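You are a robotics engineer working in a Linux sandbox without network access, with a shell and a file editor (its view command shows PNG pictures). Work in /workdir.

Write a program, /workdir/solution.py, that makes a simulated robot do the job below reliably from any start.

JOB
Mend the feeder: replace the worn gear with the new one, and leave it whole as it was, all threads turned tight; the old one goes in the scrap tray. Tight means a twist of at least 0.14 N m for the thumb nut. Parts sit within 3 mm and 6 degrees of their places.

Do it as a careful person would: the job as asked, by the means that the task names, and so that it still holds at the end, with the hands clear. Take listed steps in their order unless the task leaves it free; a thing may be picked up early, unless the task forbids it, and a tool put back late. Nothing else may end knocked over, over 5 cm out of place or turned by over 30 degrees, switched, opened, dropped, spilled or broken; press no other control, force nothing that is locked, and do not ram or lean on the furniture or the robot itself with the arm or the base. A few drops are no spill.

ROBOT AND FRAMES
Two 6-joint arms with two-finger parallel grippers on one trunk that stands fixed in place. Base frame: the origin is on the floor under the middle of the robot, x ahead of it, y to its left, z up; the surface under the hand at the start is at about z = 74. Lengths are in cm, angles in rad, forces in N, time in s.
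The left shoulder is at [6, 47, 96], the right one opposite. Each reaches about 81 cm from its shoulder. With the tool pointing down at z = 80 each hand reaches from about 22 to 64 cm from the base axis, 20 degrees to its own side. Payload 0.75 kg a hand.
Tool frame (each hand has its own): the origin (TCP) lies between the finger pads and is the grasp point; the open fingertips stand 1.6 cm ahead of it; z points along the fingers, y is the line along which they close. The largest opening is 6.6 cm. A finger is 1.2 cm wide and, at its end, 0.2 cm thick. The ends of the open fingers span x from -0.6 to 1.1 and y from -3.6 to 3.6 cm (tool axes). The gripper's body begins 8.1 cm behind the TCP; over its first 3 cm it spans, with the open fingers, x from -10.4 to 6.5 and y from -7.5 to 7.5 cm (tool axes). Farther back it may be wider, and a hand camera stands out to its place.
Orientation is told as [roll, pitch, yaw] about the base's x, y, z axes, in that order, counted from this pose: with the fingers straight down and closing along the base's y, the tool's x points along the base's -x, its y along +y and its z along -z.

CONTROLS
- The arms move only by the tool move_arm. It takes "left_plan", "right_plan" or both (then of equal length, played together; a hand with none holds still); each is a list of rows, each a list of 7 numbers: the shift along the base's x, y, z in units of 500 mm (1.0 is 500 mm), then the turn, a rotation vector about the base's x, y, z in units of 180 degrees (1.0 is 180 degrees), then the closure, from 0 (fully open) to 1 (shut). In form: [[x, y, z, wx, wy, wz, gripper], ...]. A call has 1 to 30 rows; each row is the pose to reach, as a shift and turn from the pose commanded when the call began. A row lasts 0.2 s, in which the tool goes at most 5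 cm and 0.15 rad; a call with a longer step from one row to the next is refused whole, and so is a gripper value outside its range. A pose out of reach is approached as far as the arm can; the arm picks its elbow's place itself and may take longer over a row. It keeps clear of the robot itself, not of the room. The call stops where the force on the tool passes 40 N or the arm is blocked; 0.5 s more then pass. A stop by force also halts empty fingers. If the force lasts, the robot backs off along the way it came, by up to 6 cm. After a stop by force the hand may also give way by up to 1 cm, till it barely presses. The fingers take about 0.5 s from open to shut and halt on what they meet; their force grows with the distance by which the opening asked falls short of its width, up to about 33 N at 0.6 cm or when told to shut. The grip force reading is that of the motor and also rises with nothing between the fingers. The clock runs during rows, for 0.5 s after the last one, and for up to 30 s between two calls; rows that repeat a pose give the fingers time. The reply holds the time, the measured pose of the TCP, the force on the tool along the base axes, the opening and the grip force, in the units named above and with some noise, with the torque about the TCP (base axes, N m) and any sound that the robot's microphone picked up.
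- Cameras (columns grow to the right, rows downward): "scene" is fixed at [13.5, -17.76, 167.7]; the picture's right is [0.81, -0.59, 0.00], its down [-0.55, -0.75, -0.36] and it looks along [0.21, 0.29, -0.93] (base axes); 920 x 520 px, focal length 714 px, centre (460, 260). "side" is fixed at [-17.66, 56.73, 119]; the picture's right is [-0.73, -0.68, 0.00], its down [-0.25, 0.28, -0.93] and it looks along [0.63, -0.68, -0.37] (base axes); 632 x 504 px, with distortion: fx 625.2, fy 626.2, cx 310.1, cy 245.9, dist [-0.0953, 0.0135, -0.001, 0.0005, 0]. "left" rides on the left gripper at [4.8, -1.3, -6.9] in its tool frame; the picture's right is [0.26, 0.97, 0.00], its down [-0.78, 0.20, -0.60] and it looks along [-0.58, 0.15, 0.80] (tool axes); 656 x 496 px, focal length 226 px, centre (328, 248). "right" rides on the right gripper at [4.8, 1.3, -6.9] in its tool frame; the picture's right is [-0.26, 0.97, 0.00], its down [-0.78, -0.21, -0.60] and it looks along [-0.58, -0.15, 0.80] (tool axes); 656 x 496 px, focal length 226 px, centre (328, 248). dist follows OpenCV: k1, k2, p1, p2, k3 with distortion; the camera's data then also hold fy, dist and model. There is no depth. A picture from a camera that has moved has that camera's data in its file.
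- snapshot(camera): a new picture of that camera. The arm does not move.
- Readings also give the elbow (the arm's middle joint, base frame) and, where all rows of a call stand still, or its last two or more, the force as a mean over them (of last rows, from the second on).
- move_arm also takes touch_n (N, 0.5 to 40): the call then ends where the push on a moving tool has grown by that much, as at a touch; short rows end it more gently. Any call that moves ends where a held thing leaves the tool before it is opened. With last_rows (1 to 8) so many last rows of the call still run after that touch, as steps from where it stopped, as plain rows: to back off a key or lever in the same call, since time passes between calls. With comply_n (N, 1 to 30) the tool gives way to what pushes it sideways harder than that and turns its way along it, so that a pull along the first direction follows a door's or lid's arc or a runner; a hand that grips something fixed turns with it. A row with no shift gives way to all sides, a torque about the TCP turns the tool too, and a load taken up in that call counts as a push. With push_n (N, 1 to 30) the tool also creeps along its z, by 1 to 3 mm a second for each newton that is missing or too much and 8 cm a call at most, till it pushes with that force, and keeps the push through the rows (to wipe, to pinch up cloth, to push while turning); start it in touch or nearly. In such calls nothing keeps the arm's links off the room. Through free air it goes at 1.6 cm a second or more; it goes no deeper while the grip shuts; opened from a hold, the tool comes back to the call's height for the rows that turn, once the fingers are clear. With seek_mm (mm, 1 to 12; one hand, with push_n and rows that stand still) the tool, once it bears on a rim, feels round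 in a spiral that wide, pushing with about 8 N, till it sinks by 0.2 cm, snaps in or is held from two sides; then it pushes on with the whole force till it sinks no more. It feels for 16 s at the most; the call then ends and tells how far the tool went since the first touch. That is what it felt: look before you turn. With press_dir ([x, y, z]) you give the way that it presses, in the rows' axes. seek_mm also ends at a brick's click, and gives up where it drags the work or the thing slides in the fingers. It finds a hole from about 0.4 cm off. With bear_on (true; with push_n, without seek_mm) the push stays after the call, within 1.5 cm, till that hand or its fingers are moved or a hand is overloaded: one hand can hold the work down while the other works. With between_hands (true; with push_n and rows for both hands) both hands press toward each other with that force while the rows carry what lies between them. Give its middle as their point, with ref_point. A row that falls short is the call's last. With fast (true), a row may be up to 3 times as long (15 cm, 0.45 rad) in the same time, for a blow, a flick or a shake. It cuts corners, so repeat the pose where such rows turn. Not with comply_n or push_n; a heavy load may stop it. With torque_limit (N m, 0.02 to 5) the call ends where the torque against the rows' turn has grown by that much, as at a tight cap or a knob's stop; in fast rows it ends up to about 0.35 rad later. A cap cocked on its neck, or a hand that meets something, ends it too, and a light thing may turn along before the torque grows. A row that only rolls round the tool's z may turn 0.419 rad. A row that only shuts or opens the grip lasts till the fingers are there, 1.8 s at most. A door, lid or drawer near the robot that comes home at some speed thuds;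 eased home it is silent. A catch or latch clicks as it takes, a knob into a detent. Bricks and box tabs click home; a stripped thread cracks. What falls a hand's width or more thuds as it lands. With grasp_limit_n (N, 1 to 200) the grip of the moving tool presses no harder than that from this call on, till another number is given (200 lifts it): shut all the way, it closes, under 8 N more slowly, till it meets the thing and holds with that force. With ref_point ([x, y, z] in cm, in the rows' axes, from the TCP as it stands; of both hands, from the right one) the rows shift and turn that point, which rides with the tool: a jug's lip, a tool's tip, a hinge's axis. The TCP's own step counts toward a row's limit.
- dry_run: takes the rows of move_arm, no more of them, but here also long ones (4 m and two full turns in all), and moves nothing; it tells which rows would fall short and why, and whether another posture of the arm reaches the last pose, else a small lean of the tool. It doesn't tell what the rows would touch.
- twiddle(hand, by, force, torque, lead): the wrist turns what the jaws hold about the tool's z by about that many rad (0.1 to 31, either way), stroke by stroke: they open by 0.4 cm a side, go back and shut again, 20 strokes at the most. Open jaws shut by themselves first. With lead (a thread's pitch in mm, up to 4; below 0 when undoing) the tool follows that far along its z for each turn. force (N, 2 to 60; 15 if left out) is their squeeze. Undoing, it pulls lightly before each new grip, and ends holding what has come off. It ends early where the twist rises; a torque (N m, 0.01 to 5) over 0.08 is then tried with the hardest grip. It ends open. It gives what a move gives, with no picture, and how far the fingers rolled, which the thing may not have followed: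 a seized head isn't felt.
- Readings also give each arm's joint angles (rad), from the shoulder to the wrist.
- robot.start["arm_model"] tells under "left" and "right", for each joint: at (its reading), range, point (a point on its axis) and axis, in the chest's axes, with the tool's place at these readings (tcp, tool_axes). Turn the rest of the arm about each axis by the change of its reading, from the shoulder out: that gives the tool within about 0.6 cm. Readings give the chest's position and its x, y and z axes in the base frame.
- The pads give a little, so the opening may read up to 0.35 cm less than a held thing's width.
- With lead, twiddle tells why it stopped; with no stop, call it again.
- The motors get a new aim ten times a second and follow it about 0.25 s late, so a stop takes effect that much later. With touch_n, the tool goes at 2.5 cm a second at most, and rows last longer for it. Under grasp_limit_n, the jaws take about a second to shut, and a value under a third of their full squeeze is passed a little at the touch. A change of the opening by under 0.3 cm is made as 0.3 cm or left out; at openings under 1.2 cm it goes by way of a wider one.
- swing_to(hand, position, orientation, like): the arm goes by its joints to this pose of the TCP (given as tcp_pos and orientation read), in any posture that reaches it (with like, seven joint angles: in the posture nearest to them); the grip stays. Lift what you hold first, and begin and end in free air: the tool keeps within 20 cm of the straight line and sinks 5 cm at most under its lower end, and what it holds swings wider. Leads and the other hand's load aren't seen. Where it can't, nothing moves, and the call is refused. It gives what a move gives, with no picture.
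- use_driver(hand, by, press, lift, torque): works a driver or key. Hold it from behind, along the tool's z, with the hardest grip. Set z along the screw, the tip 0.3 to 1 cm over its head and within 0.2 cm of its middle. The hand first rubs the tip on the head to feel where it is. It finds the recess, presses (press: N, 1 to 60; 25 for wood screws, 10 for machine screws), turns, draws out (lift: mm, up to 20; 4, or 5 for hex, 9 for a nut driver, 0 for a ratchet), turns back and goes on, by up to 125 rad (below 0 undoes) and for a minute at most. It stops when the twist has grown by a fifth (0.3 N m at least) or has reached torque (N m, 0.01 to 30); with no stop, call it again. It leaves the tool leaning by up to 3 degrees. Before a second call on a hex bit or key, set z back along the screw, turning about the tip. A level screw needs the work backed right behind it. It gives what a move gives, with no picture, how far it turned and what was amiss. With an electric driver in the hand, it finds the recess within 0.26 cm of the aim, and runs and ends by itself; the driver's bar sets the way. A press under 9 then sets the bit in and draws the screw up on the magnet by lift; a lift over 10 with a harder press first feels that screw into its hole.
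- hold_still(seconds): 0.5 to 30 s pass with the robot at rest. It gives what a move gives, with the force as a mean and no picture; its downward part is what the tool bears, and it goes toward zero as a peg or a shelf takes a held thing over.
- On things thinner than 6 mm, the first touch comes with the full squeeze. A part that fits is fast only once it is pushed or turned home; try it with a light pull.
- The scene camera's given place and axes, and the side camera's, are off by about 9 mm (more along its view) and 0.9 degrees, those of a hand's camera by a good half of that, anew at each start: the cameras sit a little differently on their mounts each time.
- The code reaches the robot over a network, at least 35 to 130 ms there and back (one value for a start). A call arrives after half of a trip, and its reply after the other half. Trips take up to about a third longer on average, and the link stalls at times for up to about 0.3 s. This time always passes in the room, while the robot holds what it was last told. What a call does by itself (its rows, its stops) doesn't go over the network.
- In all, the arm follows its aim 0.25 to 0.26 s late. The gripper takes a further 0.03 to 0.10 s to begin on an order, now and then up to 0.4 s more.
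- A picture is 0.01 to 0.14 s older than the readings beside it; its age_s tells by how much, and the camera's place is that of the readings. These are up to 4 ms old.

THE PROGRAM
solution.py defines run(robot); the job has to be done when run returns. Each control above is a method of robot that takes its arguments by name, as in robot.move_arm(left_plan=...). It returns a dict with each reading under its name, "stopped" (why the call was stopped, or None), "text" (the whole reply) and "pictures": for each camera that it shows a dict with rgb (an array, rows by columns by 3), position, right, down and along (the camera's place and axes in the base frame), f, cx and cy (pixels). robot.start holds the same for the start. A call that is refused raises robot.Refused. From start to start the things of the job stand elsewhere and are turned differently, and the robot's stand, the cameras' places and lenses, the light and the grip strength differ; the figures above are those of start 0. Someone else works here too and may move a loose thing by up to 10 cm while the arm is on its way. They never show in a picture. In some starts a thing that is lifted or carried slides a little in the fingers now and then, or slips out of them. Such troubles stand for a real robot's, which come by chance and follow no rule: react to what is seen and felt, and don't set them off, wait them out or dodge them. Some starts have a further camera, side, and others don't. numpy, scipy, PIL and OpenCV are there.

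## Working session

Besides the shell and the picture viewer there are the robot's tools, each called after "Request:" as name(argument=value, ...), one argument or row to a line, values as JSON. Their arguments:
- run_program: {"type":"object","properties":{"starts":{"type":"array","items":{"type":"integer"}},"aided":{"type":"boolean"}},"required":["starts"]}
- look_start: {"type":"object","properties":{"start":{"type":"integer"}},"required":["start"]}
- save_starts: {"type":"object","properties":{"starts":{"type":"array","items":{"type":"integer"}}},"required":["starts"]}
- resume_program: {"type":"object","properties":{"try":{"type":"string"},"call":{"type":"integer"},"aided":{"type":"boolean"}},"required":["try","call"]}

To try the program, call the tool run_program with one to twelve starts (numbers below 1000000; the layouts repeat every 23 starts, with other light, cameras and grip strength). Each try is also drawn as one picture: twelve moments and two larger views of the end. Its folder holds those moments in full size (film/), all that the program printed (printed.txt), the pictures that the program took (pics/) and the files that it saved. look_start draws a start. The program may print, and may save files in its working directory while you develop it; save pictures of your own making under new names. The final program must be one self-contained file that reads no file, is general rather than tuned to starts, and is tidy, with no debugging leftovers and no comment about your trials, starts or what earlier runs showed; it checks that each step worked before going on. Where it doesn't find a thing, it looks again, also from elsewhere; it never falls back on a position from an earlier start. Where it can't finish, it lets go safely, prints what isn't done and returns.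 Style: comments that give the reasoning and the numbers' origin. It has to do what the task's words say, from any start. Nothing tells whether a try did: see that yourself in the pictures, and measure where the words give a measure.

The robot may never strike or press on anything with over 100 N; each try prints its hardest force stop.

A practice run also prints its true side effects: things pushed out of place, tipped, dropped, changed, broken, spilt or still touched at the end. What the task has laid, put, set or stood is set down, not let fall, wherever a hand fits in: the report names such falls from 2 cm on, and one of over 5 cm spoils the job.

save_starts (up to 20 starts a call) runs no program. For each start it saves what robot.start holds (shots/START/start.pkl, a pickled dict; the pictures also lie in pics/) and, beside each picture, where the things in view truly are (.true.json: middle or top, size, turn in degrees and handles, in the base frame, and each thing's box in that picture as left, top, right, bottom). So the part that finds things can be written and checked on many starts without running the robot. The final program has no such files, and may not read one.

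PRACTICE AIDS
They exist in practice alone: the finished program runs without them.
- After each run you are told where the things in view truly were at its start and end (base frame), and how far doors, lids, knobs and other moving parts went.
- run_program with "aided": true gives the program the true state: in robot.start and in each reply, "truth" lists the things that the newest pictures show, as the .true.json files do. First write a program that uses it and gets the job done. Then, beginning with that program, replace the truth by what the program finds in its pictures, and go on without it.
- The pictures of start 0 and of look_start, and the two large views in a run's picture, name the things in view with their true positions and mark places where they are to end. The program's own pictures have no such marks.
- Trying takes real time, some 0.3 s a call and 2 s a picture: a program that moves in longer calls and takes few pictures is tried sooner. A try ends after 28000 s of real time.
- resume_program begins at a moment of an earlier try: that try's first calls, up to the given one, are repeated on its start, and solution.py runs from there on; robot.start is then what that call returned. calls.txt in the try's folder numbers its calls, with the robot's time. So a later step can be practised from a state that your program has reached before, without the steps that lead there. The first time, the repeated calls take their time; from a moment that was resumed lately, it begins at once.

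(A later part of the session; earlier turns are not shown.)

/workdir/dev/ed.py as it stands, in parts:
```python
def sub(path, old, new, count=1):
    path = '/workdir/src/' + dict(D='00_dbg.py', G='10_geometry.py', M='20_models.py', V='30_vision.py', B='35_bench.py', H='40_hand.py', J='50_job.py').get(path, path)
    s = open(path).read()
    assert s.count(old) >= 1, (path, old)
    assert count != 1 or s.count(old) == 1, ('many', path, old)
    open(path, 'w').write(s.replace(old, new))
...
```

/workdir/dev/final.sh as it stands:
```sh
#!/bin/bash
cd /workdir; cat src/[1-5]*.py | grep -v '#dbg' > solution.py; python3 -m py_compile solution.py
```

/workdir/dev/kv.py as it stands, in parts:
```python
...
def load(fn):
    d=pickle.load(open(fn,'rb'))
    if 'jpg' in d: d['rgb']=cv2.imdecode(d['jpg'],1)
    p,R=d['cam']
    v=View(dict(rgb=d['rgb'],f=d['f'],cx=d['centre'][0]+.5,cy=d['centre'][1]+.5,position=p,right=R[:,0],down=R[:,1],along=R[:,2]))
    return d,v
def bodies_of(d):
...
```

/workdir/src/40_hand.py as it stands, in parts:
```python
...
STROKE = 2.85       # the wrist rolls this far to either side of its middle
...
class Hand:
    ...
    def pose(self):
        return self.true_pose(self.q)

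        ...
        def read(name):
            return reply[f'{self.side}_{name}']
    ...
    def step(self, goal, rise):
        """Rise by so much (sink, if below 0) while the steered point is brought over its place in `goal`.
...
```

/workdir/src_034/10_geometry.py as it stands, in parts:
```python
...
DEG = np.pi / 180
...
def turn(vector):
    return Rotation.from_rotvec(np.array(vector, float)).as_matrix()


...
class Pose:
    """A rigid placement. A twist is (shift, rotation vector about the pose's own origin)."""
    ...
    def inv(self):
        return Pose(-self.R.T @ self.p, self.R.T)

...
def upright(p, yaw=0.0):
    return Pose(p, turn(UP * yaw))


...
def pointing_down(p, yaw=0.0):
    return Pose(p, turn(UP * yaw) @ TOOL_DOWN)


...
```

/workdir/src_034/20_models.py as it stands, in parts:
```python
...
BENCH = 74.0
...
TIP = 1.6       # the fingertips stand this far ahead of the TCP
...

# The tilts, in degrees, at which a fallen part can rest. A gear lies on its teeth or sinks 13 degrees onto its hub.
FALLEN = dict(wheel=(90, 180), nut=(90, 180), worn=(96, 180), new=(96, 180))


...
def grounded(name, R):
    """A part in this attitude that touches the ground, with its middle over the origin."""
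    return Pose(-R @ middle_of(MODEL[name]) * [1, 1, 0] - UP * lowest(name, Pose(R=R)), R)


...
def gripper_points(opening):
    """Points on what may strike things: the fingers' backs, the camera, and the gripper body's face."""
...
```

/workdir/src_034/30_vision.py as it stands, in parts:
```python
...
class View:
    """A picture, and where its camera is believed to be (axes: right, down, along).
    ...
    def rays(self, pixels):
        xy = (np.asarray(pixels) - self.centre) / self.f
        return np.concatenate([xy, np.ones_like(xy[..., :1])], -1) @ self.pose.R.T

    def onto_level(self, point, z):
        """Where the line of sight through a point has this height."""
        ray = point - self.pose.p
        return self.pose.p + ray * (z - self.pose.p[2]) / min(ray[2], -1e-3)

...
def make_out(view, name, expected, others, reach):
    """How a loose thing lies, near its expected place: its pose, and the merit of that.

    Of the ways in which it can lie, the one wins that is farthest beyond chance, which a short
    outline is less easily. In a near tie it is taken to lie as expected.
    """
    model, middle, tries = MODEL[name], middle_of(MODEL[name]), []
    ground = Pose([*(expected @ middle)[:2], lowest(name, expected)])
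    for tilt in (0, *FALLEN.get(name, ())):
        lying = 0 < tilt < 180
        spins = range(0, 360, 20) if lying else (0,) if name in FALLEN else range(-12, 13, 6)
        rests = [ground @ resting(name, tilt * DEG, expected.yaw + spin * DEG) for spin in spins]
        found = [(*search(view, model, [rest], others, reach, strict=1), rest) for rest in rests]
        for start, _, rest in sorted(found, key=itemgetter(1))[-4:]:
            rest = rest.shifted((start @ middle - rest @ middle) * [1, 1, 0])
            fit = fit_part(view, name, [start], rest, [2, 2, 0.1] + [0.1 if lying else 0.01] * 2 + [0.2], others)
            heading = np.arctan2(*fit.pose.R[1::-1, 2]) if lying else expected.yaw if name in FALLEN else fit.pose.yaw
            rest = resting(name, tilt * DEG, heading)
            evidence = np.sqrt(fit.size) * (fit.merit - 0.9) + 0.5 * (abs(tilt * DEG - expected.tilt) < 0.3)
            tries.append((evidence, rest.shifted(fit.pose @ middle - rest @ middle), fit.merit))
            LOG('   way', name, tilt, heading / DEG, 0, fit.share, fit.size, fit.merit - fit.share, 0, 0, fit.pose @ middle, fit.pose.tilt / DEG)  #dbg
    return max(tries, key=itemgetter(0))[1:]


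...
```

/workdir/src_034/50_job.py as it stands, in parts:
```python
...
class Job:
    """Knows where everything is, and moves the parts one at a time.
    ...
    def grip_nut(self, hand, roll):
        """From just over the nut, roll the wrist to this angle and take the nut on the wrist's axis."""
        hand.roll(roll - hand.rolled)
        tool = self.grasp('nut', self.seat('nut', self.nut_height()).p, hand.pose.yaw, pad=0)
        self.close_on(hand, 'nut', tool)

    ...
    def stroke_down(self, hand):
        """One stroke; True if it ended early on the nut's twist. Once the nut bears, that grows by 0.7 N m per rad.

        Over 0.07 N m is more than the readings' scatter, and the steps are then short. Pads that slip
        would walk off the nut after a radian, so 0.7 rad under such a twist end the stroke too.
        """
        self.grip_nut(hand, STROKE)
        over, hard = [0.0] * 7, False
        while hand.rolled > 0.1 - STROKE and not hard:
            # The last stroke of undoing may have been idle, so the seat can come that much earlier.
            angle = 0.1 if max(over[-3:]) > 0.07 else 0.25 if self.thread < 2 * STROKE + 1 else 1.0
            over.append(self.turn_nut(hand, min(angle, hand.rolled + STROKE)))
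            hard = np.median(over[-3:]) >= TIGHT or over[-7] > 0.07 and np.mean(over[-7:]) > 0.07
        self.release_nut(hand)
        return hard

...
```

```bash
cd /workdir && ls dev; cat dev/kv.py | head -50; grep -l make_out dev/*.py; ls runs/031_start1078 | head -80
```

```text
ba.py
brief.py
build.sh
c1.py
c2.py
c3.py
c4.py
c5.py
c6.py
c7.py
c8.py
d1.py
dims.py
e1.py
e10.py
e11.py
e2.py
e3.py
e4.py
e5.py
e6.py
e7.py
e8.py
e9.py
ed.py
final.sh
final_034.py
first.py
g1.py
g2.py
g3.py
g4.py
g5.py
h1.py
h2.py
h3.py
h4.py
h5.py
kv.py
model0.py
mont.py
n1.py
n2.py
n3.py
n4.py
n5.py
n6.py
p.sh
plot.py
pm.py
s1.py
s2.py
s3.py
s4.py
s5.py
src_old
story.py
sum.sh
t1.py
t10.py
t11.py
t12.py
t13.py
t14.py
t15.py
t16.py
t2.py
t3.py
t4.py
t5.py
t6.py
t7.py
t8.py
t9.py
vis0.py
x_blind.py
x_drop.py
x_fault.py
x_lapse.py
x_tip.py
xlib.py
"""kv.py out cols scale crop files... : montage of k*.pkl; env OV=1 overlays the model"""
import sys, os, pickle, glob, numpy as np, cv2
OFFLINE=True
exec(''.join(open(f).read() for f in sorted(glob.glob('/workdir/src/[0-3]*.py'))))
def load(fn):
    d=pickle.load(open(fn,'rb'))
    if 'jpg' in d: d['rgb']=cv2.imdecode(d['jpg'],1)
    p,R=d['cam']
    v=View(dict(rgb=d['rgb'],f=d['f'],cx=d['centre'][0]+.5,cy=d['centre'][1]+.5,position=p,right=R[:,0],down=R[:,1],along=R[:,2]))
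    return d,v
def bodies_of(d):
    bodies=[]
    if 'tool' in d: bodies.append((fingers(d['width']),Pose(*d['tool'])))
    if d.get('held'): bodies.append((MODEL[d['held']],Pose(*d['tool'])@Pose(*d['grip'])))
    if 'F' in d:
        F=Pose(*d['F']); bodies.append((FRAME,F))
        for n in d.get('on',[]): bodies.append((MODEL[n],F@Pose(PARTS[n].seat)))
    for n,p in d.get('loose',{}).items(): bodies.append((MODEL[n],Pose(*p)))
    return bodies
if __name__=='__main__':
    out,cols,scale,crop=sys.argv[1],int(sys.argv[2]),float(sys.argv[3]),sys.argv[4]
    ims=[]
    for fn in sys.argv[5:]:
        d,v=load(fn)
        im=d['rgb'].copy()
        x0,y0,x1,y1=(0,0,im.shape[1],im.shape[0]) if crop=='-' else map(int,crop.split(','))
        im=cv2.resize(im[y0:y1,x0:x1],None,fx=scale,fy=scale,interpolation=cv2.INTER_CUBIC if scale>=1 else cv2.INTER_AREA)
        if os.environ.get('OV'):
            bodies=bodies_of(d)
            for i,(m,p) in enumerate(bodies):
                m=[Solid(s.stuff,s.points,s.sharp or s.stuff=='steel') if isinstance(s,Solid) else s for s in m]
                try: o=Outline(v,m,p,bodies[:i]+bodies[i+1:])
                except Exception as e: continue
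                for u in o.pixels:
                    cv2.circle(im,tuple(np.round(((u+.5)-[x0,y0])*scale-.5).astype(int).tolist()),0 if scale<3 else 1,(0,255,0),-1)
        cv2.putText(im,fn.split('/')[-2].split('_')[-1][5:]+' '+os.path.basename(fn)[:-4],(4,14),0,0.45,(255,255,0),1)
        ims.append(im)
    h,w=max(i.shape[0] for i in ims),max(i.shape[1] for i in ims)
    ims=[np.pad(i,((0,h-i.shape[0]),(0,w-i.shape[1]),(0,0))) for i in ims]
    while len(ims)%cols: ims.append(ims[0]*0)
    cv2.imwrite(out,np.vstack([np.hstack(ims[i:i+cols]) for i in range(0,len(ims),cols)])[...,::-1])
dev/c1.py
dev/e1.py
dev/e3.py
dev/final_034.py
calls.txt
film
film.png
k001_scene.pkl
k002_calib.pkl
k003_calib.pkl
k004_wheel_a.pkl
k005_wheel_b.pkl
k006_wheel_lay.pkl
k007_wheel_left.pkl
k008_nut_a.pkl
k009_nut_b.pkl
k010_nut_lay.pkl
k011_nut_left.pkl
k012_cover_a.pkl
k013_cover_b.pkl
k014_cover_lay.pkl
k015_cover_left.pkl
k016_worn_a.pkl
k017_worn_b.pkl
k018_scene.pkl
k019_scene.pkl
k020_scene.pkl
k021_calib.pkl
k022_calib.pkl
k023_worn_a.pkl
k024_worn_b.pkl
k025_tray.pkl
k026_worn_left.pkl
k027_new_a.pkl
k028_new_b.pkl
k029_new_i.pkl
k030_new_j.pkl
k031_new_down.pkl
k032_new_on.pkl
k033_cover_a.pkl
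k034_cover_b.pkl
k035_cover_i.pkl
k036_cover_j.pkl
k037_cover_down.pkl
k038_cover_on.pkl
k039_nut_a.pkl
k040_nut_b.pkl
k041_nut_i.pkl
k042_nut_j.pkl
k043_nut_down.pkl
k044_nut_on.pkl
k045_nut_a.pkl
k046_nut_b.pkl
k047_nut_tight.pkl
k048_wheel_a.pkl
k049_wheel_b.pkl
k050_wheel_i.pkl
k051_wheel_j.pkl
k052_wheel_down.pkl
k053_wheel_on.pkl
k054_press.pkl
k055_scene.pkl
log.txt
pics
printed.txt
solution.py
```

```bash
cd /workdir && cat > dev/n45.py <<'E'
import sys,glob,json
sys.argv,args=sys.argv[:1],sys.argv[1:]
__name__='x'
exec(open('/workdir/dev/kv.py').read())
FALLEN['nut']=(46,90,180)
WAYS=[]
def LOG(*a):
    if a[0]=='   way': WAYS.append((a[2],a[3],a[5]+a[7],a[6]))
def best():
    out={}
    for tilt,h,m,n in WAYS:
        e=np.sqrt(n)*(m-0.9)
        if tilt not in out or e>out[tilt][0]: out[tilt]=(e,m,n,h)
    WAYS.clear()
    return ' '.join(f'{t}: e{e:.1f} m{m:.2f} n{n} h{h:.0f} |' for t,(e,m,n,h) in out.items())
if args[0]=='raw':
    for k,(u,w) in ((605,(329,212)),(619,(321,180)),(625,(336,212))):
        j=json.load(open(f'/workdir/runs/034_start2011/pics/{k}_right.json'))
        j['rgb']=cv2.imread(f'/workdir/runs/034_start2011/pics/{k}_right.png')[...,::-1]
        v=View(j)
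        p=v.onto_level(v.pose.p+v.rays([u,w]),BENCH+1.0)
        make_out(v,'nut',upright([*p[:2],BENCH],0),[],30)
        print(k,p,best())
else:
  for fn in args:
    d,v=load(fn)
    if 'nut' not in d['loose'] or d['held']: continue
    at=Pose(*d['loose'].pop('nut'))
    make_out(v,'nut',at,bodies_of(d),45 if '_b' not in fn else 15)
    print(fn[5:],best(),flush=True)
E
python3 dev/n45.py raw; (python3 dev/n45.py runs/031*/k*_nut_{a,b,left}.pkl > /tmp/a.txt & python3 dev/n45.py runs/028*/k*_nut_{a,b,left}.pkl > /tmp/b.txt; wait); cut -c1-110 /tmp/a.txt /tmp/b.txt
```

```text
605 [31.29 -5.98 75.  ] 0: e-0.5 m0.84 n53 h-0 | 46: e3.2 m1.34 n53 h36 | 90: e0.0 m0.90 n49 h-44 | 180: e-2.0 m0.68 n86 h-0 |
619 [30.86 -5.7  75.  ] 0: e1.1 m1.07 n45 h-0 | 46: e4.3 m1.54 n46 h30 | 90: e-0.0 m0.90 n62 h58 | 180: e-2.0 m0.67 n73 h-0 |
625 [30.88 -5.79 75.  ] 0: e1.8 m1.14 n53 h-0 | 46: e6.2 m1.75 n53 h33 | 90: e0.4 m0.94 n110 h130 | 180: e-0.9 m0.80 n87 h-0 |
031_start1078/k039_nut_a.pkl 0: e3.6 m1.44 n45 h3 | 46: e3.8 m1.46 n46 h111 | 90: e-0.4 m0.86 n91 h106 | 180: 
031_start1079/k032_nut_a.pkl 0: e3.9 m1.51 n42 h-12 | 46: e4.5 m1.59 n43 h93 | 90: e0.5 m0.97 n61 h166 | 180: 
031_start1080/k038_nut_a.pkl 0: e3.7 m1.45 n45 h-18 | 46: e3.2 m1.37 n45 h89 | 90: e-1.1 m0.76 n63 h42 | 180: 
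031_start1081/k038_nut_a.pkl 0: e-4.9 m0.05 n33 h-15 | 46: e-0.0 m0.00 n0 h-168 | 90: e-1.5 m0.02 n3 h130 | 18
031_start1081/k040_nut_a.pkl 0: e4.9 m1.65 n44 h0 | 46: e4.2 m1.53 n44 h117 | 90: e-0.6 m0.82 n62 h144 | 180: 
031_start1082/k033_nut_a.pkl 0: e4.9 m1.64 n44 h-13 | 46: e4.4 m1.56 n44 h108 | 90: e-0.4 m0.84 n41 h-13 | 180
031_start1083/k033_nut_a.pkl 0: e4.8 m1.63 n44 h9 | 46: e4.6 m1.59 n45 h107 | 90: e-0.5 m0.85 n89 h98 | 180: e
031_start1084/k032_nut_a.pkl 0: e3.9 m1.50 n43 h0 | 46: e3.4 m1.42 n44 h93 | 90: e-0.2 m0.87 n42 h-16 | 180: e
031_start1085/k038_nut_a.pkl 0: e4.6 m1.57 n47 h-6 | 46: e4.0 m1.47 n48 h62 | 90: e-0.8 m0.82 n108 h-126 | 180
031_start1086/k033_nut_a.pkl 0: e2.4 m1.27 n42 h-0 | 46: e2.3 m1.25 n43 h113 | 90: e-1.8 m0.72 n101 h-63 | 180
031_start1087/k040_nut_a.pkl 0: e1.6 m1.14 n45 h0 | 46: e1.5 m1.11 n46 h96 | 90: e-1.4 m0.76 n109 h-58 | 180: 
031_start1088/k042_nut_a.pkl 0: e5.7 m1.75 n45 h0 | 46: e4.4 m1.54 n47 h97 | 90: e-1.7 m0.73 n92 h-150 | 180: 
031_start1089/k038_nut_a.pkl 0: e6.7 m1.90 n45 h-68 | 46: e5.8 m1.77 n45 h-8 | 90: e0.9 m1.01 n78 h172 | 180: 
031_start1078/k040_nut_b.pkl 0: e4.1 m1.46 n53 h3 | 46: e2.8 m1.28 n53 h97 | 90: e-0.8 m0.79 n53 h-15 | 180: e
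031_start1079/k033_nut_b.pkl 0: e4.3 m1.52 n49 h-12 | 46: e3.7 m1.43 n49 h112 | 90: e-1.0 m0.81 n115 h-71 | 18
031_start1080/k039_nut_b.pkl 0: e4.3 m1.49 n53 h-18 | 46: e3.9 m1.43 n53 h102 | 90: e-2.0 m0.70 n106 h125 | 18
031_start1081/k041_nut_b.pkl 0: e4.6 m1.56 n49 h0 | 46: e3.6 m1.42 n49 h112 | 90: e-1.2 m0.78 n90 h-102 | 180:
031_start1082/k034_nut_b.pkl 0: e5.3 m1.65 n51 h-13 | 46: e4.5 m1.53 n51 h109 | 90: e-1.0 m0.75 n48 h-162 | 18
031_start1083/k034_nut_b.pkl 0: e5.9 m1.72 n52 h9 | 46: e4.6 m1.53 n53 h119 | 90: e-0.7 m0.84 n123 h-50 | 180:
031_start1084/k033_nut_b.pkl 0: e4.5 m1.53 n51 h0 | 46: e3.6 m1.40 n51 h103 | 90: e-0.5 m0.83 n49 h-16 | 180: 
031_start1085/k039_nut_b.pkl 0: e3.4 m1.37 n54 h-6 | 46: e3.5 m1.37 n55 h73 | 90: e-0.8 m0.82 n108 h51 | 180: 
031_start1086/k034_nut_b.pkl 0: e3.2 m1.36 n49 h-0 | 46: e2.9 m1.32 n49 h106 | 90: e0.1 m0.91 n111 h-58 | 180:
031_start1087/k041_nut_b.pkl 0: e2.1 m1.19 n55 h0 | 46: e1.2 m1.07 n56 h114 | 90: e-1.9 m0.73 n125 h-60 | 180:
031_start1088/k043_nut_b.pkl 0: e6.6 m1.79 n55 h0 | 46: e4.4 m1.50 n55 h87 | 90: e-1.4 m0.71 n54 h-46 | 180: e
031_start1089/k039_nut_b.pkl 0: e4.0 m1.44 n53 h-68 | 46: e2.7 m1.27 n52 h-5 | 90: e-0.4 m0.86 n104 h21 | 180:
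031_start1078/k011_nut_left.pkl 0: e4.2 m1.51 n47 h3 | 46: e4.2 m1.52 n46 h99 | 90: e-0.0 m0.89 n44 h-16 | 180
031_start1079/k011_nut_left.pkl 0: e4.3 m1.56 n44 h-12 | 46: e4.0 m1.50 n44 h120 | 90: e0.2 m0.92 n78 h-130 | 
031_start1080/k011_nut_left.pkl 0: e3.4 m1.39 n48 h-18 | 46: e3.6 m1.42 n48 h108 | 90: e-1.3 m0.71 n46 h-20 | 
031_start1081/k011_nut_left.pkl 0: e5.6 m1.74 n44 h-15 | 46: e5.3 m1.70 n44 h108 | 90: e-0.2 m0.88 n73 h-74 | 
031_start1082/k011_nut_left.pkl 0: e4.5 m1.58 n44 h-13 | 46: e4.3 m1.55 n44 h114 | 90: e-0.8 m0.80 n77 h-129 |
031_start1083/k011_nut_left.pkl 0: e6.2 m1.82 n45 h9 | 46: e5.4 m1.70 n45 h114 | 90: e-0.3 m0.87 n92 h-51 | 18
031_start1084/k011_nut_left.pkl 0: e4.1 m1.51 n44 h0 | 46: e3.9 m1.49 n44 h110 | 90: e0.2 m0.93 n43 h-16 | 180
031_start1085/k011_nut_left.pkl 0: e4.5 m1.54 n49 h-6 | 46: e3.5 m1.40 n49 h66 | 90: e-1.2 m0.79 n116 h-125 | 
031_start1086/k011_nut_left.pkl 0: e2.6 m1.30 n43 h-0 | 46: e2.2 m1.24 n43 h111 | 90: e-1.5 m0.03 n3 h1 | 180:
031_start1087/k011_nut_left.pkl 0: e3.2 m1.36 n48 h0 | 46: e2.7 m1.30 n48 h117 | 90: e-1.1 m0.79 n92 h-59 | 18
031_start1088/k011_nut_left.pkl 0: e5.9 m1.75 n49 h0 | 46: e4.4 m1.53 n49 h77 | 90: e-1.3 m0.71 n48 h-179 | 18
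031_start1089/k011_nut_left.pkl 0: e6.6 m1.86 n47 h-68 | 46: e5.6 m1.72 n47 h-9 | 90: e-0.7 m0.82 n92 h-45 | 1
028_start1055/k038_nut_a.pkl 0: e3.2 m1.38 n45 h7 | 46: e3.6 m1.44 n45 h102 | 90: e-0.5 m0.86 n108 h-52 | 180:
028_start1056/k032_nut_a.pkl 0: e3.4 m1.40 n47 h-4 | 46: e2.4 m1.24 n48 h85 | 90: e0.1 m0.91 n93 h79 | 180: e-
028_start1057/k040_nut_a.pkl 0: e2.3 m1.24 n47 h-28 | 46: e3.5 m1.41 n47 h36 | 90: e-1.1 m0.80 n110 h-131 | 18
028_start1058/k038_nut_a.pkl 0: e-5.8 m-0.00 n42 h14 | 46: e-0.9 m0.05 n1 h177 | 90: e-0.0 m0.50 n0 h137 | 180
028_start1058/k040_nut_a.pkl 0: e4.7 m1.56 n50 h1 | 46: e3.6 m1.41 n51 h114 | 90: e-1.6 m0.66 n47 h-1 | 180: e
028_start1059/k035_nut_a.pkl 0: e5.1 m1.64 n47 h13 | 46: e4.7 m1.59 n47 h108 | 90: e-1.0 m0.75 n46 h-16 | 180:
028_start1060/k033_nut_a.pkl 0: e5.0 m1.66 n44 h5 | 46: e5.1 m1.65 n45 h115 | 90: e0.4 m0.94 n103 h-55 | 180: 
028_start1061/k032_nut_a.pkl 0: e4.4 m1.57 n44 h2 | 46: e4.3 m1.55 n44 h113 | 90: e-0.9 m0.81 n96 h-59 | 180: 
028_start1062/k039_nut_a.pkl 0: e3.4 m1.41 n44 h-5 | 46: e3.4 m1.40 n45 h24 | 90: e-0.2 m0.87 n77 h172 | 180: 
028_start1063/k032_nut_a.pkl 0: e4.6 m1.59 n44 h-0 | 46: e4.2 m1.54 n44 h127 | 90: e-1.1 m0.77 n81 h146 | 180:
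028_start1064/k044_nut_a.pkl 0: e2.9 m1.34 n44 h1 | 46: e2.8 m1.31 n45 h90 | 90: e-1.7 m0.74 n106 h-58 | 180: 
028_start1065/k038_nut_a.pkl 0: e5.2 m1.68 n45 h-0 | 46: e4.1 m1.50 n46 h89 | 90: e0.2 m0.93 n44 h-177 | 180: 
028_start1066/k038_nut_a.pkl 0: e6.7 m1.84 n51 h-6 | 46: e4.7 m1.55 n52 h72 | 90: e-1.2 m0.79 n121 h-126 | 180
028_start1055/k039_nut_b.pkl 0: e3.6 m1.39 n54 h7 | 46: e3.0 m1.30 n54 h103 | 90: e-0.1 m0.89 n126 h-52 | 180:
028_start1056/k033_nut_b.pkl 0: e3.2 m1.32 n56 h-4 | 46: e1.3 m1.07 n56 h105 | 90: e-1.3 m0.79 n123 h-65 | 180
028_start1057/k041_nut_b.pkl 0: e4.9 m1.58 n53 h-28 | 46: e3.7 m1.40 n54 h32 | 90: e-0.3 m0.87 n127 h-106 | 18
028_start1058/k041_nut_b.pkl 0: e4.4 m1.47 n59 h1 | 46: e2.3 m1.20 n60 h115 | 90: e-2.1 m0.62 n57 h9 | 180: e-
028_start1059/k036_nut_b.pkl 0: e5.8 m1.67 n56 h13 | 46: e4.3 m1.47 n56 h113 | 90: e-1.7 m0.74 n112 h137 | 180
028_start1060/k034_nut_b.pkl 0: e5.6 m1.67 n53 h5 | 46: e4.1 m1.47 n52 h101 | 90: e0.5 m0.95 n99 h-55 | 180: e
028_start1061/k033_nut_b.pkl 0: e4.2 m1.49 n52 h2 | 46: e2.7 m1.28 n52 h114 | 90: e-2.1 m0.60 n50 h3 | 180: e-
028_start1062/k040_nut_b.pkl 0: e4.3 m1.50 n52 h-5 | 46: e3.0 m1.31 n52 h13 | 90: e-0.0 m0.90 n102 h16 | 180: 
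028_start1063/k033_nut_b.pkl 0: e4.6 m1.53 n52 h-0 | 46: e4.2 m1.48 n52 h114 | 90: e-0.6 m0.85 n125 h-61 | 180
028_start1064/k045_nut_b.pkl 0: e3.8 m1.42 n53 h1 | 46: e2.2 m1.20 n53 h120 | 90: e-0.9 m0.81 n105 h127 | 180:
028_start1065/k039_nut_b.pkl 0: e5.9 m1.69 n55 h-0 | 46: e4.3 m1.47 n55 h86 | 90: e-1.1 m0.81 n129 h-63 | 180:
028_start1066/k039_nut_b.pkl 0: e7.2 m1.82 n61 h-6 | 46: e4.9 m1.53 n61 h69 | 90: e-0.4 m0.87 n146 h-126 | 180
028_start1055/k011_nut_left.pkl 0: e4.3 m1.52 n48 h7 | 46: e3.5 m1.41 n48 h105 | 90: e-0.3 m0.87 n101 h-52 | 1
028_start1056/k011_nut_left.pkl 0: e3.7 m1.42 n49 h-4 | 46: e2.6 m1.28 n49 h89 | 90: e-1.4 m0.73 n68 h33 | 180
028_start1058/k011_nut_left.pkl 0: e3.6 m1.41 n51 h14 | 46: e2.9 m1.31 n51 h115 | 90: e-1.4 m0.77 n120 h-46 | 
028_start1059/k014_nut_left.pkl 0: e2.2 m1.21 n51 h13 | 46: e2.9 m1.30 n52 h107 | 90: e-1.5 m0.69 n49 h-128 | 
028_start1060/k011_nut_left.pkl 0: e5.4 m1.71 n45 h5 | 46: e5.2 m1.68 n45 h112 | 90: e1.0 m1.01 n80 h-54 | 180
028_start1061/k011_nut_left.pkl 0: e4.4 m1.56 n46 h2 | 46: e4.4 m1.56 n46 h119 | 90: e2.1 m1.59 n9 h131 | 180:
028_start1062/k011_nut_left.pkl 0: e4.4 m1.54 n48 h-5 | 46: e3.7 m1.43 n48 h58 | 90: e-1.1 m0.74 n45 h-31 | 18
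028_start1063/k011_nut_left.pkl 0: e3.5 m1.43 n45 h-0 | 46: e4.4 m1.55 n45 h107 | 90: e-0.3 m0.86 n89 h118 | 1
028_start1064/k011_nut_left.pkl 0: e2.8 m1.31 n46 h1 | 46: e2.9 m1.32 n47 h104 | 90: e-1.5 m0.74 n93 h122 | 18
028_start1065/k011_nut_left.pkl 0: e5.8 m1.72 n49 h-0 | 46: e4.9 m1.59 n49 h86 | 90: e0.2 m0.93 n46 h-22 | 180
028_start1066/k011_nut_left.pkl 0: e6.9 m1.83 n55 h-6 | 46: e4.5 m1.51 n55 h80 | 90: e-0.4 m0.86 n130 h-125 | 
```

```bash
cd /workdir/dev && cat ed.py && python3 - <<'E'
from ed import *
sub(M, '''# The tilts, in degrees, at which a fallen part can rest. A gear lies on its teeth or sinks 13 degrees onto its hub.
FALLEN = dict(wheel=(90, 180), nut=(90, 180), worn=(96, 180), new=(96, 180))
''', '''# The tilts, in degrees, at which a fallen part can rest. A gear lies on its teeth or sinks 13 degrees onto its hub;
# the nut can also lean on the rims of its boss and its knob.
FALLEN = dict(wheel=(90, 180), nut=(46, 90, 180), worn=(96, 180), new=(96, 180))
''')
sub(V, '''    outline is less easily. In a near tie it is taken to lie as expected.
''', '''    outline is less easily. In a near tie it is taken to lie as expected. A leaning nut must win
    clearly: an upright one's face looks like that of one that leans as far to the view's other side.
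''')
sub(V, '''            evidence = np.sqrt(fit.size) * (fit.merit - 0.9) + 0.5 * (abs(tilt * DEG - expected.tilt) < 0.3)
''', '''            bias = 0.5 if abs(tilt * DEG - expected.tilt) < 0.3 else -1.5 if 0 < tilt < 90 else 0
            evidence = np.sqrt(fit.size) * (fit.merit - 0.9) + bias
''')
sub(J, '''        self.grip_nut(hand, STROKE)
        over, hard''', '''        self.grip_nut(hand, STROKE)
        hand.step(hand.pose, -0.05)     # the arm now tends down, so it can't lift a nut whose thread has yet to take
        over, hard''')
E
cat > x_lean.py <<'E'


# dev: lay the nut down leaning, the first time
_laying, _once = Job.laying, []
def _lay_leaning(hand, spot, yaw, lean):
    if hand.held == 'nut' and not _once:
        R = pointing_down(spot, yaw).R @ turn([0, _SIGN * 44 * DEG, 0]) @ hand.grip.R
        return Pose(spot) @ grounded(hand.held, R) @ hand.grip.inv()
    return _laying(hand, spot, yaw, lean)
_SIGN = 1
Job.laying = staticmethod(_lay_leaning)
_let_go = Job.let_go
def _let(self, hand):
    if hand.held == 'nut':
        _once.append(1)
    return _let_go(self, hand)
Job.let_go = _let
E
cd ..; cat dev/build.sh; grep -n "def yaw" -A6 src/10_geometry.py; python3 - <<'E'
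import numpy as np
OFFLINE=True
import glob
exec(''.join(open(f).read() for f in sorted(glob.glob('/workdir/src/[0-3]*.py'))))
for s in (1,-1):
    t=pointing_down([0,0,0],0)@Pose(R=turn([0,s*44*DEG,0]))@Pose([0,0,-TIP])
    print(s,(t@gripper_points(3.2))[:,2][:147].min())
E
```

```text
def sub(path, old, new, count=1):
    path = '/workdir/src/' + dict(D='00_dbg.py', G='10_geometry.py', M='20_models.py', V='30_vision.py', B='35_bench.py', H='40_hand.py', J='50_job.py').get(path, path)
    s = open(path).read()
    assert s.count(old) >= 1, (path, old)
    assert count != 1 or s.count(old) == 1, ('many', path, old)
    open(path, 'w').write(s.replace(old, new))
def between(path, a, b, new):
    path = '/workdir/src/' + dict(D='00_dbg.py', G='10_geometry.py', M='20_models.py', V='30_vision.py', B='35_bench.py', H='40_hand.py', J='50_job.py').get(path, path)
    s = open(path).read()
    assert s.count(a) == 1, a
    i = s.index(a); j = s.index(b, i + 1) if b else len(s)
    open(path, 'w').write(s[:i] + new + s[j:])
#!/bin/bash
cd /workdir; cat src/*.py "$@" > solution.py; python3 -m py_compile solution.py
89:    def yaw(self):
90-        return np.arctan2(-self.R[0, 1], self.R[1, 1])
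91-
92-    @property
93-    def tilt(self):
94-        return np.arccos(np.clip(self.R[2, 2], -1, 1))
95-
1 -0.24685098948865436
-1 0.17277000915757856Traceback (most recent call last):
  File "<stdin>", line 2, in <module>
NameError: name 'M' is not defined
```

```bash
cd /workdir/dev && python3 - <<'E'
from ed import *
sub('M', '''# The tilts, in degrees, at which a fallen part can rest. A gear lies on its teeth or sinks 13 degrees onto its hub.
FALLEN = dict(wheel=(90, 180), nut=(90, 180), worn=(96, 180), new=(96, 180))
''', '''# The tilts, in degrees, at which a fallen part can rest. A gear lies on its teeth or sinks 13 degrees onto its hub;
# the nut can also lean on the rims of its boss and its knob.
FALLEN = dict(wheel=(90, 180), nut=(46, 90, 180), worn=(96, 180), new=(96, 180))
''')
sub('V', '''    outline is less easily. In a near tie it is taken to lie as expected.
''', '''    outline is less easily. In a near tie it is taken to lie as expected. A leaning nut must win
    clearly: an upright one's face looks like that of one that leans as far to the view's other side.
''')
sub('V', '''            evidence = np.sqrt(fit.size) * (fit.merit - 0.9) + 0.5 * (abs(tilt * DEG - expected.tilt) < 0.3)
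''', '''            bias = 0.5 if abs(tilt * DEG - expected.tilt) < 0.3 else -1.5 if 0 < tilt < 90 else 0
            evidence = np.sqrt(fit.size) * (fit.merit - 0.9) + bias
''')
sub('J', '''        self.grip_nut(hand, STROKE)
        over, hard''', '''        self.grip_nut(hand, STROKE)
        hand.step(hand.pose, -0.05)     # the arm now tends down, so it can't lift a nut whose thread has yet to take
        over, hard''')
E
sed -i 's/_SIGN = 1/_SIGN = -1/; s/\* 44 \* DEG/* 43 * DEG/' x_lean.py; cd ..; dev/build.sh dev/x_lean.py; cat dev/brief.py
```

```text
"""brief.py NNN: verdict per start from the logs' last truth"""
import sys, glob, pickle, re, numpy as np
for r in sorted(glob.glob(f'/workdir/runs/{sys.argv[1]}_start*'), key=lambda s: int(s.split('start')[1])):
    log = open(r + '/log.txt').read()
    end = re.findall(r'^(?:DONE|FAILED).*', log, re.M)
    puts = ' '.join(f'{n}:{a}/{o}' for n, a, o in re.findall(r'^put_on (\w+) aside (\S+) over (\S+)', log, re.M))
    print('==', r.split('/')[-1], int(r.split('start')[1]) % 23, end, puts, re.findall(r'^PROBE (\S+)', log, re.M))
    for l in re.findall(r'^(?:MISHAP|NOTE).*', log, re.M):
        if not re.search(r"None \['heard: (pop|snap)'\]|since the first touch", l): print('     ', l[:170])
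```

Request:
run_program(
  starts=[1114,1115,1116,1117],
  aided=true,
)

```text
start 1114: the program ran to its end; ended at 809 s after 675 calls; force stops 0; side effects: none; picture: runs/037_start1114/film.png
truly, at the start (base frame, cm): new gear middle [32.7, 9.4, 75.4], turned -90.0 degrees; feeder cover middle [41.0, 0.0, 81.6], turned -90.0 degrees; thumb nut middle [41.0, -3.3, 82.7], turned -90.0 degrees; feed wheel middle [41.0, 0.0, 83.2], turned -90.0 degrees; worn gear middle [41.0, 0.0, 80.0], turned -90.0 degrees; scrap tray top [33.9, -18.2, 74.4], turned -60.0 degrees; scrap tray middle [33.9, -18.2, 75.1], turned -60.0 degrees; spares dish middle [32.7, 9.4, 74.6], turned -90.0 degrees; blue fuse middle [37.5, 30.2, 75.8], turned -90.0 degrees; terminal block middle [43.0, 30.2, 75.8], turned -90.0 degrees; feeder leaflet middle [63.1, -2.3, 87.3], turned -99.0 degrees; red fuse middle [37.5, 35.8, 75.8], turned -90.0 degrees; module stand middle [43.0, 33.0, 74.7], turned -90.0 degrees; terminal block middle [43.0, 35.8, 75.8], turned -90.0 degrees; memory card middle [48.5, 33.0, 76.2], turned -90.0 degrees
truly, at the end (base frame, cm): new gear middle [41.0, 0.0, 80.0], turned -90.0 degrees; feeder cover middle [41.0, 0.0, 81.6], turned -90.0 degrees; thumb nut middle [41.0, -3.3, 82.7], turned 78.0 degrees; feed wheel middle [41.0, 0.0, 83.2], turned -91.0 degrees; worn gear middle [33.7, -18.2, 75.4], turned -92.0 degrees; scrap tray top [33.9, -18.2, 74.4], turned -60.0 degrees; fan bridge middle [27.0, 54.0, 74.7], turned -87.0 degrees; red fuse middle [37.5, 35.8, 75.8], turned -90.0 degrees; terminal block middle [43.0, 35.8, 75.8], turned -90.0 degrees; blue fuse middle [37.5, 30.2, 75.8], turned -90.0 degrees; printer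 controller middle [43.5, 54.0, 76.5], turned -90.0 degrees; terminal block middle [43.0, 30.2, 75.8], turned -90.0 degrees; module stand middle [43.0, 33.0, 74.7], turned -90.0 degrees; memory card middle [48.5, 33.0, 76.2], turned -90.0 degrees; scrap tray middle [33.9, -18.2, 75.1], turned -60.0 degrees; antistatic pad middle [44.0, 74.0, 74.3], turned -90.0 degrees

start 1115: the program ran to its end; ended at 1183 s after 1141 calls; force stops 0; side effects: none; picture: runs/037_start1115/film.png
truly, at the start (base frame, cm): new gear middle [31.0, 28.2, 75.4], turned -62.0 degrees; feeder cover middle [46.0, 15.0, 81.6], turned -90.0 degrees; thumb nut middle [46.0, 11.7, 82.7], turned -90.0 degrees; feed wheel middle [46.0, 15.0, 83.2], turned -90.0 degrees; worn gear middle [46.0, 15.0, 80.0], turned -90.0 degrees; scrap tray top [43.5, 4.5, 74.4], turned -119.0 degrees; blue fuse middle [42.5, 45.2, 75.8], turned -90.0 degrees; spares dish middle [31.0, 28.2, 74.6], turned -62.0 degrees; scrap tray middle [43.5, 4.5, 75.1], turned -119.0 degrees; terminal block middle [48.0, 45.2, 75.8], turned -90.0 degrees; red fuse middle [42.5, 50.8, 75.8], turned -90.0 degrees; terminal block middle [48.0, 50.8, 75.8], turned -90.0 degrees; module stand middle [48.0, 48.0, 74.7], turned -90.0 degrees; memory card middle [53.5, 48.0, 76.2], turned -90.0 degrees; fan bridge middle [32.0, 69.0, 74.7], turned -87.0 degrees; feeder leaflet middle [71.1, 22.6, 87.3], turned -86.0 degrees
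truly, at the end (base frame, cm): new gear middle [46.0, 15.0, 80.0], turned -61.0 degrees; feeder cover middle [46.1, 15.0, 81.6], turned -90.0 degrees; thumb nut middle [46.0, 11.7, 82.7], turned 167.0 degrees; feed wheel middle [41.5, 24.7, 74.8], turned -87.0 degrees; worn gear middle [43.6, 4.3, 75.4], turned -60.0 degrees; scrap tray top [43.5, 4.5, 74.4], turned -119.0 degrees; blue fuse middle [42.5, 45.2, 75.8], turned -90.0 degrees; red fuse middle [42.5, 50.8, 75.8], turned -90.0 degrees; spares dish middle [30.9, 28.2, 74.6], turned -62.0 degrees; terminal block middle [48.0, 45.2, 75.8], turned -90.0 degrees; terminal block middle [48.0, 50.8, 75.8], turned -90.0 degrees; module stand middle [48.0, 48.0, 74.7], turned -90.0 degrees; memory card middle [53.5, 48.0, 76.2], turned -90.0 degrees; fan bridge middle [32.0, 69.0, 74.7], turned -87.0 degrees; printer controller middle [48.5, 69.0, 76.5], turned -90.0 degrees
Not finished: all tries to put on the feed wheel have failed.
Not done: put on the feed wheel; fasten the feed wheel

start 1116: the program ran to its end; ended at 663 s after 637 calls; force stops 0; side effects: none; picture: runs/037_start1116/film.png
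truly, at the start (base frame, cm): new gear middle [50.1, 26.4, 75.4], turned -118.0 degrees; feeder cover middle [46.0, 10.0, 81.6], turned -90.0 degrees; thumb nut middle [46.0, 6.7, 82.7], turned -90.0 degrees; feed wheel middle [46.0, 10.0, 83.2], turned -90.0 degrees; worn gear middle [46.0, 10.0, 80.0], turned -90.0 degrees; scrap tray top [33.3, 13.0, 74.4], turned 141.0 degrees; blue fuse middle [42.5, 40.2, 75.8], turned -90.0 degrees; red fuse middle [42.5, 45.8, 75.8], turned -90.0 degrees; terminal block middle [48.0, 40.2, 75.8], turned -90.0 degrees; scrap tray middle [33.3, 13.0, 75.1], turned 141.0 degrees; terminal block middle [48.0, 45.8, 75.8], turned -90.0 degrees; memory card middle [53.5, 43.0, 76.2], turned -90.0 degrees; module stand middle [48.0, 43.0, 74.7], turned -90.0 degrees; spares dish middle [50.1, 26.4, 74.6], turned -118.0 degrees
truly, at the end (base frame, cm): new gear middle [46.0, 10.0, 80.0], turned -118.0 degrees; feeder cover middle [46.0, 9.9, 81.6], turned -90.0 degrees; thumb nut middle [46.0, 6.7, 82.7], turned -163.0 degrees; feed wheel middle [46.0, 10.0, 83.2], turned -89.0 degrees; worn gear middle [33.4, 12.7, 75.4], turned -90.0 degrees; scrap tray top [33.3, 13.0, 74.4], turned 141.0 degrees; red fuse middle [42.5, 45.8, 75.8], turned -90.0 degrees; blue fuse middle [42.5, 40.2, 75.8], turned -90.0 degrees; fan bridge middle [32.0, 64.0, 74.7], turned -87.0 degrees; terminal block middle [48.0, 45.8, 75.8], turned -90.0 degrees; terminal block middle [48.0, 40.2, 75.8], turned -90.0 degrees; module stand middle [48.0, 43.0, 74.7], turned -90.0 degrees; memory card middle [53.5, 43.0, 76.2], turned -90.0 degrees; printer controller middle [48.5, 64.0, 76.5], turned -90.0 degrees; spares dish middle [50.1, 26.4,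 74.6], turned -118.0 degrees; scrap tray middle [33.3, 13.0, 75.1], turned 141.0 degrees

start 1117: the program ran to its end; ended at 773 s after 684 calls; force stops 0; side effects: none; picture: runs/037_start1117/film.png
truly, at the start (base frame, cm): new gear middle [28.9, 1.9, 75.4], turned -96.0 degrees; feeder cover middle [41.0, -5.0, 81.6], turned -90.0 degrees; thumb nut middle [41.0, -8.3, 82.7], turned -90.0 degrees; feed wheel middle [41.0, -5.0, 83.2], turned -90.0 degrees; worn gear middle [41.0, -5.0, 80.0], turned -90.0 degrees; scrap tray top [41.9, 7.6, 74.4], turned -66.0 degrees; blue fuse middle [37.5, 25.2, 75.8], turned -90.0 degrees; scrap tray middle [41.9, 7.6, 75.1], turned -66.0 degrees; terminal block middle [43.0, 25.2, 75.8], turned -90.0 degrees; spares dish middle [28.9, 1.9, 74.6], turned -96.0 degrees; red fuse middle [37.5, 30.8, 75.8], turned -90.0 degrees; terminal block middle [43.0, 30.8, 75.8], turned -90.0 degrees; module stand middle [43.0, 28.0, 74.7], turned -90.0 degrees; memory card middle [48.5, 28.0, 76.2], turned -90.0 degrees; feeder leaflet middle [65.1, -8.6, 87.3], turned -90.0 degrees
truly, at the end (base frame, cm): new gear middle [41.0, -5.0, 80.0], turned -98.0 degrees; feeder cover middle [41.0, -5.0, 81.6], turned -90.0 degrees; thumb nut middle [41.0, -8.3, 82.7], turned 93.0 degrees; feed wheel middle [41.0, -5.0, 83.2], turned -91.0 degrees; worn gear middle [41.9, 7.7, 75.4], turned -90.0 degrees; scrap tray top [41.9, 7.6, 74.4], turned -66.0 degrees; fan bridge middle [27.0, 49.0, 74.7], turned -87.0 degrees; red fuse middle [37.5, 30.8, 75.8], turned -90.0 degrees; printer controller middle [43.5, 49.0, 76.5], turned -90.0 degrees; terminal block middle [43.0, 30.8, 75.8], turned -90.0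 degrees; blue fuse middle [37.5, 25.2, 75.8], turned -90.0 degrees; module stand middle [43.0, 28.0, 74.7], turned -90.0 degrees; terminal block middle [43.0, 25.2, 75.8], turned -90.0 degrees; memory card middle [48.5, 28.0, 76.2], turned -90.0 degrees; antistatic pad middle [44.0, 69.0, 74.3], turned -90.0 degrees
```

```bash
cd /workdir && dev/final.sh; python3 dev/brief.py 037; for s in 1114 1115 1116 1117; do echo == $s; grep -E "^spot nut|^stance nut|TRUE nut|^MOVE.*nut|^lay nut" runs/037_start$s/log.txt | cut -c1-150 | head -30; done
```

```text
== 037_start1114 10 ['DONE #675'] new:0.07/0.10 cover:0.05/0.06 nut:0.25/0.41 nut:0.07/-0.02 wheel:0.02/-0.01 ['0.26']
== 037_start1115 11 ['FAILED all tries to put on the feed wheel have failed'] new:0.06/-0.03 cover:0.06/-0.02 nut:0.05/-0.04 ['0.25']
== 037_start1116 12 ['DONE #637'] new:0.13/-0.16 cover:0.06/-0.09 nut:0.03/-0.02 wheel:0.03/-0.06 ['0.24']
== 037_start1117 13 ['DONE #684'] new:0.15/4.35 new:0.07/0.13 cover:0.01/0.10 nut:0.02/-0.04 wheel:0.02/0.04 ['0.18']
== 1114
MOVE take off nut #54
lay nut [-4.48 -7.4   0.  ] 0.30 lean 43.00 tilt 42.99 margin 0.70 False room 3.36
      TRUE nut [-4.8  -7.4   3.01] est-true [ 0.12 -0.05 -0.06] yaw 168.00 tilt 42 est tilt 42.15
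spot nut 1.53 tilt 90.00 [-3.84 -7.48  1.29] moved [ 0.42 -0.28  1.29]
      TRUE nut [-4.6  -7.1   0.31] est-true [ 0.09 -0.19  0.29] yaw 165.00 tilt 46 est tilt 90.00
MOVE put on nut #408
stance nut yaw 163.69 lean 38.00 to axis 52.00 room 1.25 cost 8.76
spot nut 1.32 tilt 46.00 [-4.03 -7.14  0.68] moved [-0.19  0.34 -0.6 ]
      TRUE nut [-4.6  -7.1   0.31] est-true [ 0.07 -0.07  0.16] yaw 165.00 tilt 46 est tilt 46.00
MOVE put on nut #413
stance nut yaw 4.23 lean 38.00 to axis 8.00 room 0.96 cost 4.42
spot nut 1.71 tilt 46.00 [-4.29 -6.99  0.68] moved [-0.26  0.15  0.  ]
      TRUE nut [-4.6  -7.1   0.31] est-true [-0.18  0.04  0.16] yaw 165.00 tilt 46 est tilt 46.00
spot nut 1.64 tilt 46.00 [-4.2  -7.25  0.57] moved [ 0.09 -0.26 -0.11]
      TRUE nut [-4.6  -7.1   0.31] est-true [-0.1  -0.1   0.05] yaw 165.00 tilt 46 est tilt 46.00
      TRUE nut [-0.1  -3.2  11.21] est-true [ 0.03 -0.02 -0.02] yaw 82.00 tilt 3 est tilt 0.60
      TRUE nut [-0.2  -3.4   9.91] est-true [ 0.05 -0.07 -0.13] yaw 84.00 tilt 2 est tilt 0.82
      TRUE nut [ 0.   -3.1   8.91] est-true [ 0.03  0.05 -0.  ] yaw 87.00 tilt 1 est tilt 0.66
      TRUE nut [ 0.   -3.3   8.51] est-true [ 0.08  0.02 -0.03] yaw 84.00 tilt 0 est tilt 0.07
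      TRUE nut [ 0.   -3.3   8.51] est-true [ 0.06  0.02 -0.03] yaw 84.00 tilt 0 est tilt 0.64
MOVE fasten nut #465
      TRUE nut [ 0.   -3.3   8.01] est-true [ 0.07 -0.01 -0.07] yaw 81.00 tilt 0 est tilt 0.86
== 1115
MOVE take off nut #49
lay nut [1.73 9.79 0.  ] -90.70 lean 43.00 tilt 43.09 margin 0.70 False room 4.28
      TRUE nut [1.7  9.7  2.91] est-true [0.07 0.01 0.05] yaw 177.00 tilt 43 est tilt 42.74
spot nut 1.50 tilt 46.00 [1.77 9.19 0.46] moved [-0.17 -0.48  0.46]
      TRUE nut [1.8  9.8  0.31] est-true [ 0.01 -0.11 -0.06] yaw 178.00 tilt 46 est tilt 46.00
MOVE put on nut #368
stance nut yaw -94.36 lean 38.00 to axis 8.00 room 1.80 cost 1.15
spot nut 1.58 tilt 46.00 [2.02 9.37 0.53] moved [0.25 0.18 0.07]
      TRUE nut [1.8  9.8  0.31] est-true [0.12 0.06 0.01] yaw 178.00 tilt 46 est tilt 46.00
spot nut 1.54 tilt 46.00 [1.72 9.42 0.57] moved [-0.3   0.05  0.05]
      TRUE nut [1.8  9.8  0.31] est-true [-0.03  0.12  0.05] yaw 178.00 tilt 46 est tilt 46.00
      TRUE nut [ 0.   -3.3  11.01] est-true [-0.11 -0.06 -0.15] yaw 169.00 tilt 2 est tilt 1.35
      TRUE nut [ 0.   -3.3  10.01] est-true [-0.06  0.03 -0.03] yaw 175.00 tilt 2 est tilt 1.86
      TRUE nut [ 0.   -3.3   8.51] est-true [-0.09  0.01 -0.05] yaw 178.00 tilt 0 est tilt 0.80
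      TRUE nut [ 0.   -3.3   8.51] est-true [-0.07  0.02  0.02] yaw 178.00 tilt 0 est tilt 0.56
MOVE fasten nut #409
      TRUE nut [ 0.   -3.3   8.01] est-true [-0.09 -0.   -0.03] yaw 167.00 tilt 0 est tilt 0.22
== 1116
MOVE take off nut #50
lay nut [-4.89 12.56  0.  ] -90.65 lean 43.00 tilt 42.89 margin 0.70 False room 4.30
      TRUE nut [-4.2  12.7   3.11] est-true [0.07 0.01 0.01] yaw 179.00 tilt 42 est tilt 42.95
spot nut 1.60 tilt 46.00 [-4.42 12.08  0.43] moved [ 0.46 -0.41  0.43]
      TRUE nut [-4.7  12.6   0.31] est-true [ 0.18 -0.04 -0.09] yaw 179.00 tilt 46 est tilt 46.00
MOVE put on nut #365
stance nut yaw -78.51 lean 38.00 to axis 8.00 room 1.49 cost 1.27
spot nut 1.67 tilt 46.00 [-4.55 12.04  0.34] moved [-0.13 -0.04 -0.09]
      TRUE nut [-4.7  12.6   0.31] est-true [ 0.19 -0.07 -0.18] yaw 179.00 tilt 46 est tilt 46.00
spot nut 1.60 tilt 46.00 [-4.59 12.08  0.41] moved [-0.04  0.04  0.07]
      TRUE nut [-4.7  12.6   0.31] est-true [ 0.15 -0.03 -0.11] yaw 179.00 tilt 46 est tilt 46.00
      TRUE nut [ 0.2  -3.5  11.41] est-true [ 0.01 -0.05 -0.1 ] yaw -171.00 tilt 1 est tilt 1.41
      TRUE nut [-0.4  -3.2  10.01] est-true [-0.02 -0.02 -0.03] yaw -158.00 tilt 0 est tilt 0.76
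      TRUE nut [ 0.   -3.3   8.51] est-true [-0.04 -0.   -0.03] yaw -152.00 tilt 0 est tilt 2.88
      TRUE nut [ 0.   -3.3   8.51] est-true [-0.07  0.01 -0.02] yaw -152.00 tilt 0 est tilt 0.37
MOVE fasten nut #408
      TRUE nut [ 0.   -3.3   8.01] est-true [-0.05  0.02 -0.04] yaw -163.00 tilt 0 est tilt 0.36
== 1117
MOVE take off nut #51
lay nut [ -0.17 -11.02   0.  ] -179.67 lean 43.00 tilt 43.03 margin 0.70 False room 4.19
      TRUE nut [  0.1  -10.8    3.21] est-true [ 0.06 -0.09 -0.1 ] yaw 1.00 tilt 42 est tilt 42.00
spot nut 1.49 tilt 90.00 [ -0.68 -11.     1.28] moved [-0.39  0.16  1.28]
      TRUE nut [ -0.2  -11.2    0.31] est-true [0.18 0.02 0.28] yaw 7.00 tilt 46 est tilt 90.00
MOVE put on nut #400
stance nut yaw 165.32 lean 38.00 to axis 52.00 room 1.77 cost 7.26
spot nut 1.58 tilt 46.00 [ -0.46 -11.26   0.65] moved [ 0.23 -0.25 -0.63]
      TRUE nut [ -0.2  -11.2    0.31] est-true [ 0.23 -0.13  0.13] yaw 7.00 tilt 46 est tilt 46.00
MOVE put on nut #405
stance nut yaw 171.68 lean 38.00 to axis 8.00 room 2.00 cost 1.19
spot nut 1.56 tilt 46.00 [ -0.43 -11.27   0.64] moved [ 0.03 -0.01 -0.01]
      TRUE nut [ -0.2  -11.2    0.31] est-true [ 0.27 -0.13  0.12] yaw 7.00 tilt 46 est tilt 46.00
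spot nut 1.49 tilt 46.00 [ -0.46 -11.28   0.57] moved [-0.03 -0.01 -0.07]
      TRUE nut [ -0.2  -11.2    0.31] est-true [ 0.23 -0.14  0.05] yaw 7.00 tilt 46 est tilt 46.00
      TRUE nut [ 0.1  -3.4  10.71] est-true [-0.01 -0.04  0.02] yaw 100.00 tilt 1 est tilt 0.78
      TRUE nut [-0.1  -3.4   9.71] est-true [ 0.03 -0.05 -0.08] yaw 88.00 tilt 1 est tilt 1.85
      TRUE nut [ 0.   -3.3   8.51] est-true [-0.02 -0.02 -0.06] yaw 87.00 tilt 0 est tilt 1.97
      TRUE nut [ 0.   -3.3   8.51] est-true [0.02 0.04 0.14] yaw 87.00 tilt 0 est tilt 0.49
MOVE fasten nut #454
      TRUE nut [ 0.   -3.3   8.01] est-true [-0.02 -0.02 -0.07] yaw 93.00 tilt 0 est tilt 0.23
```

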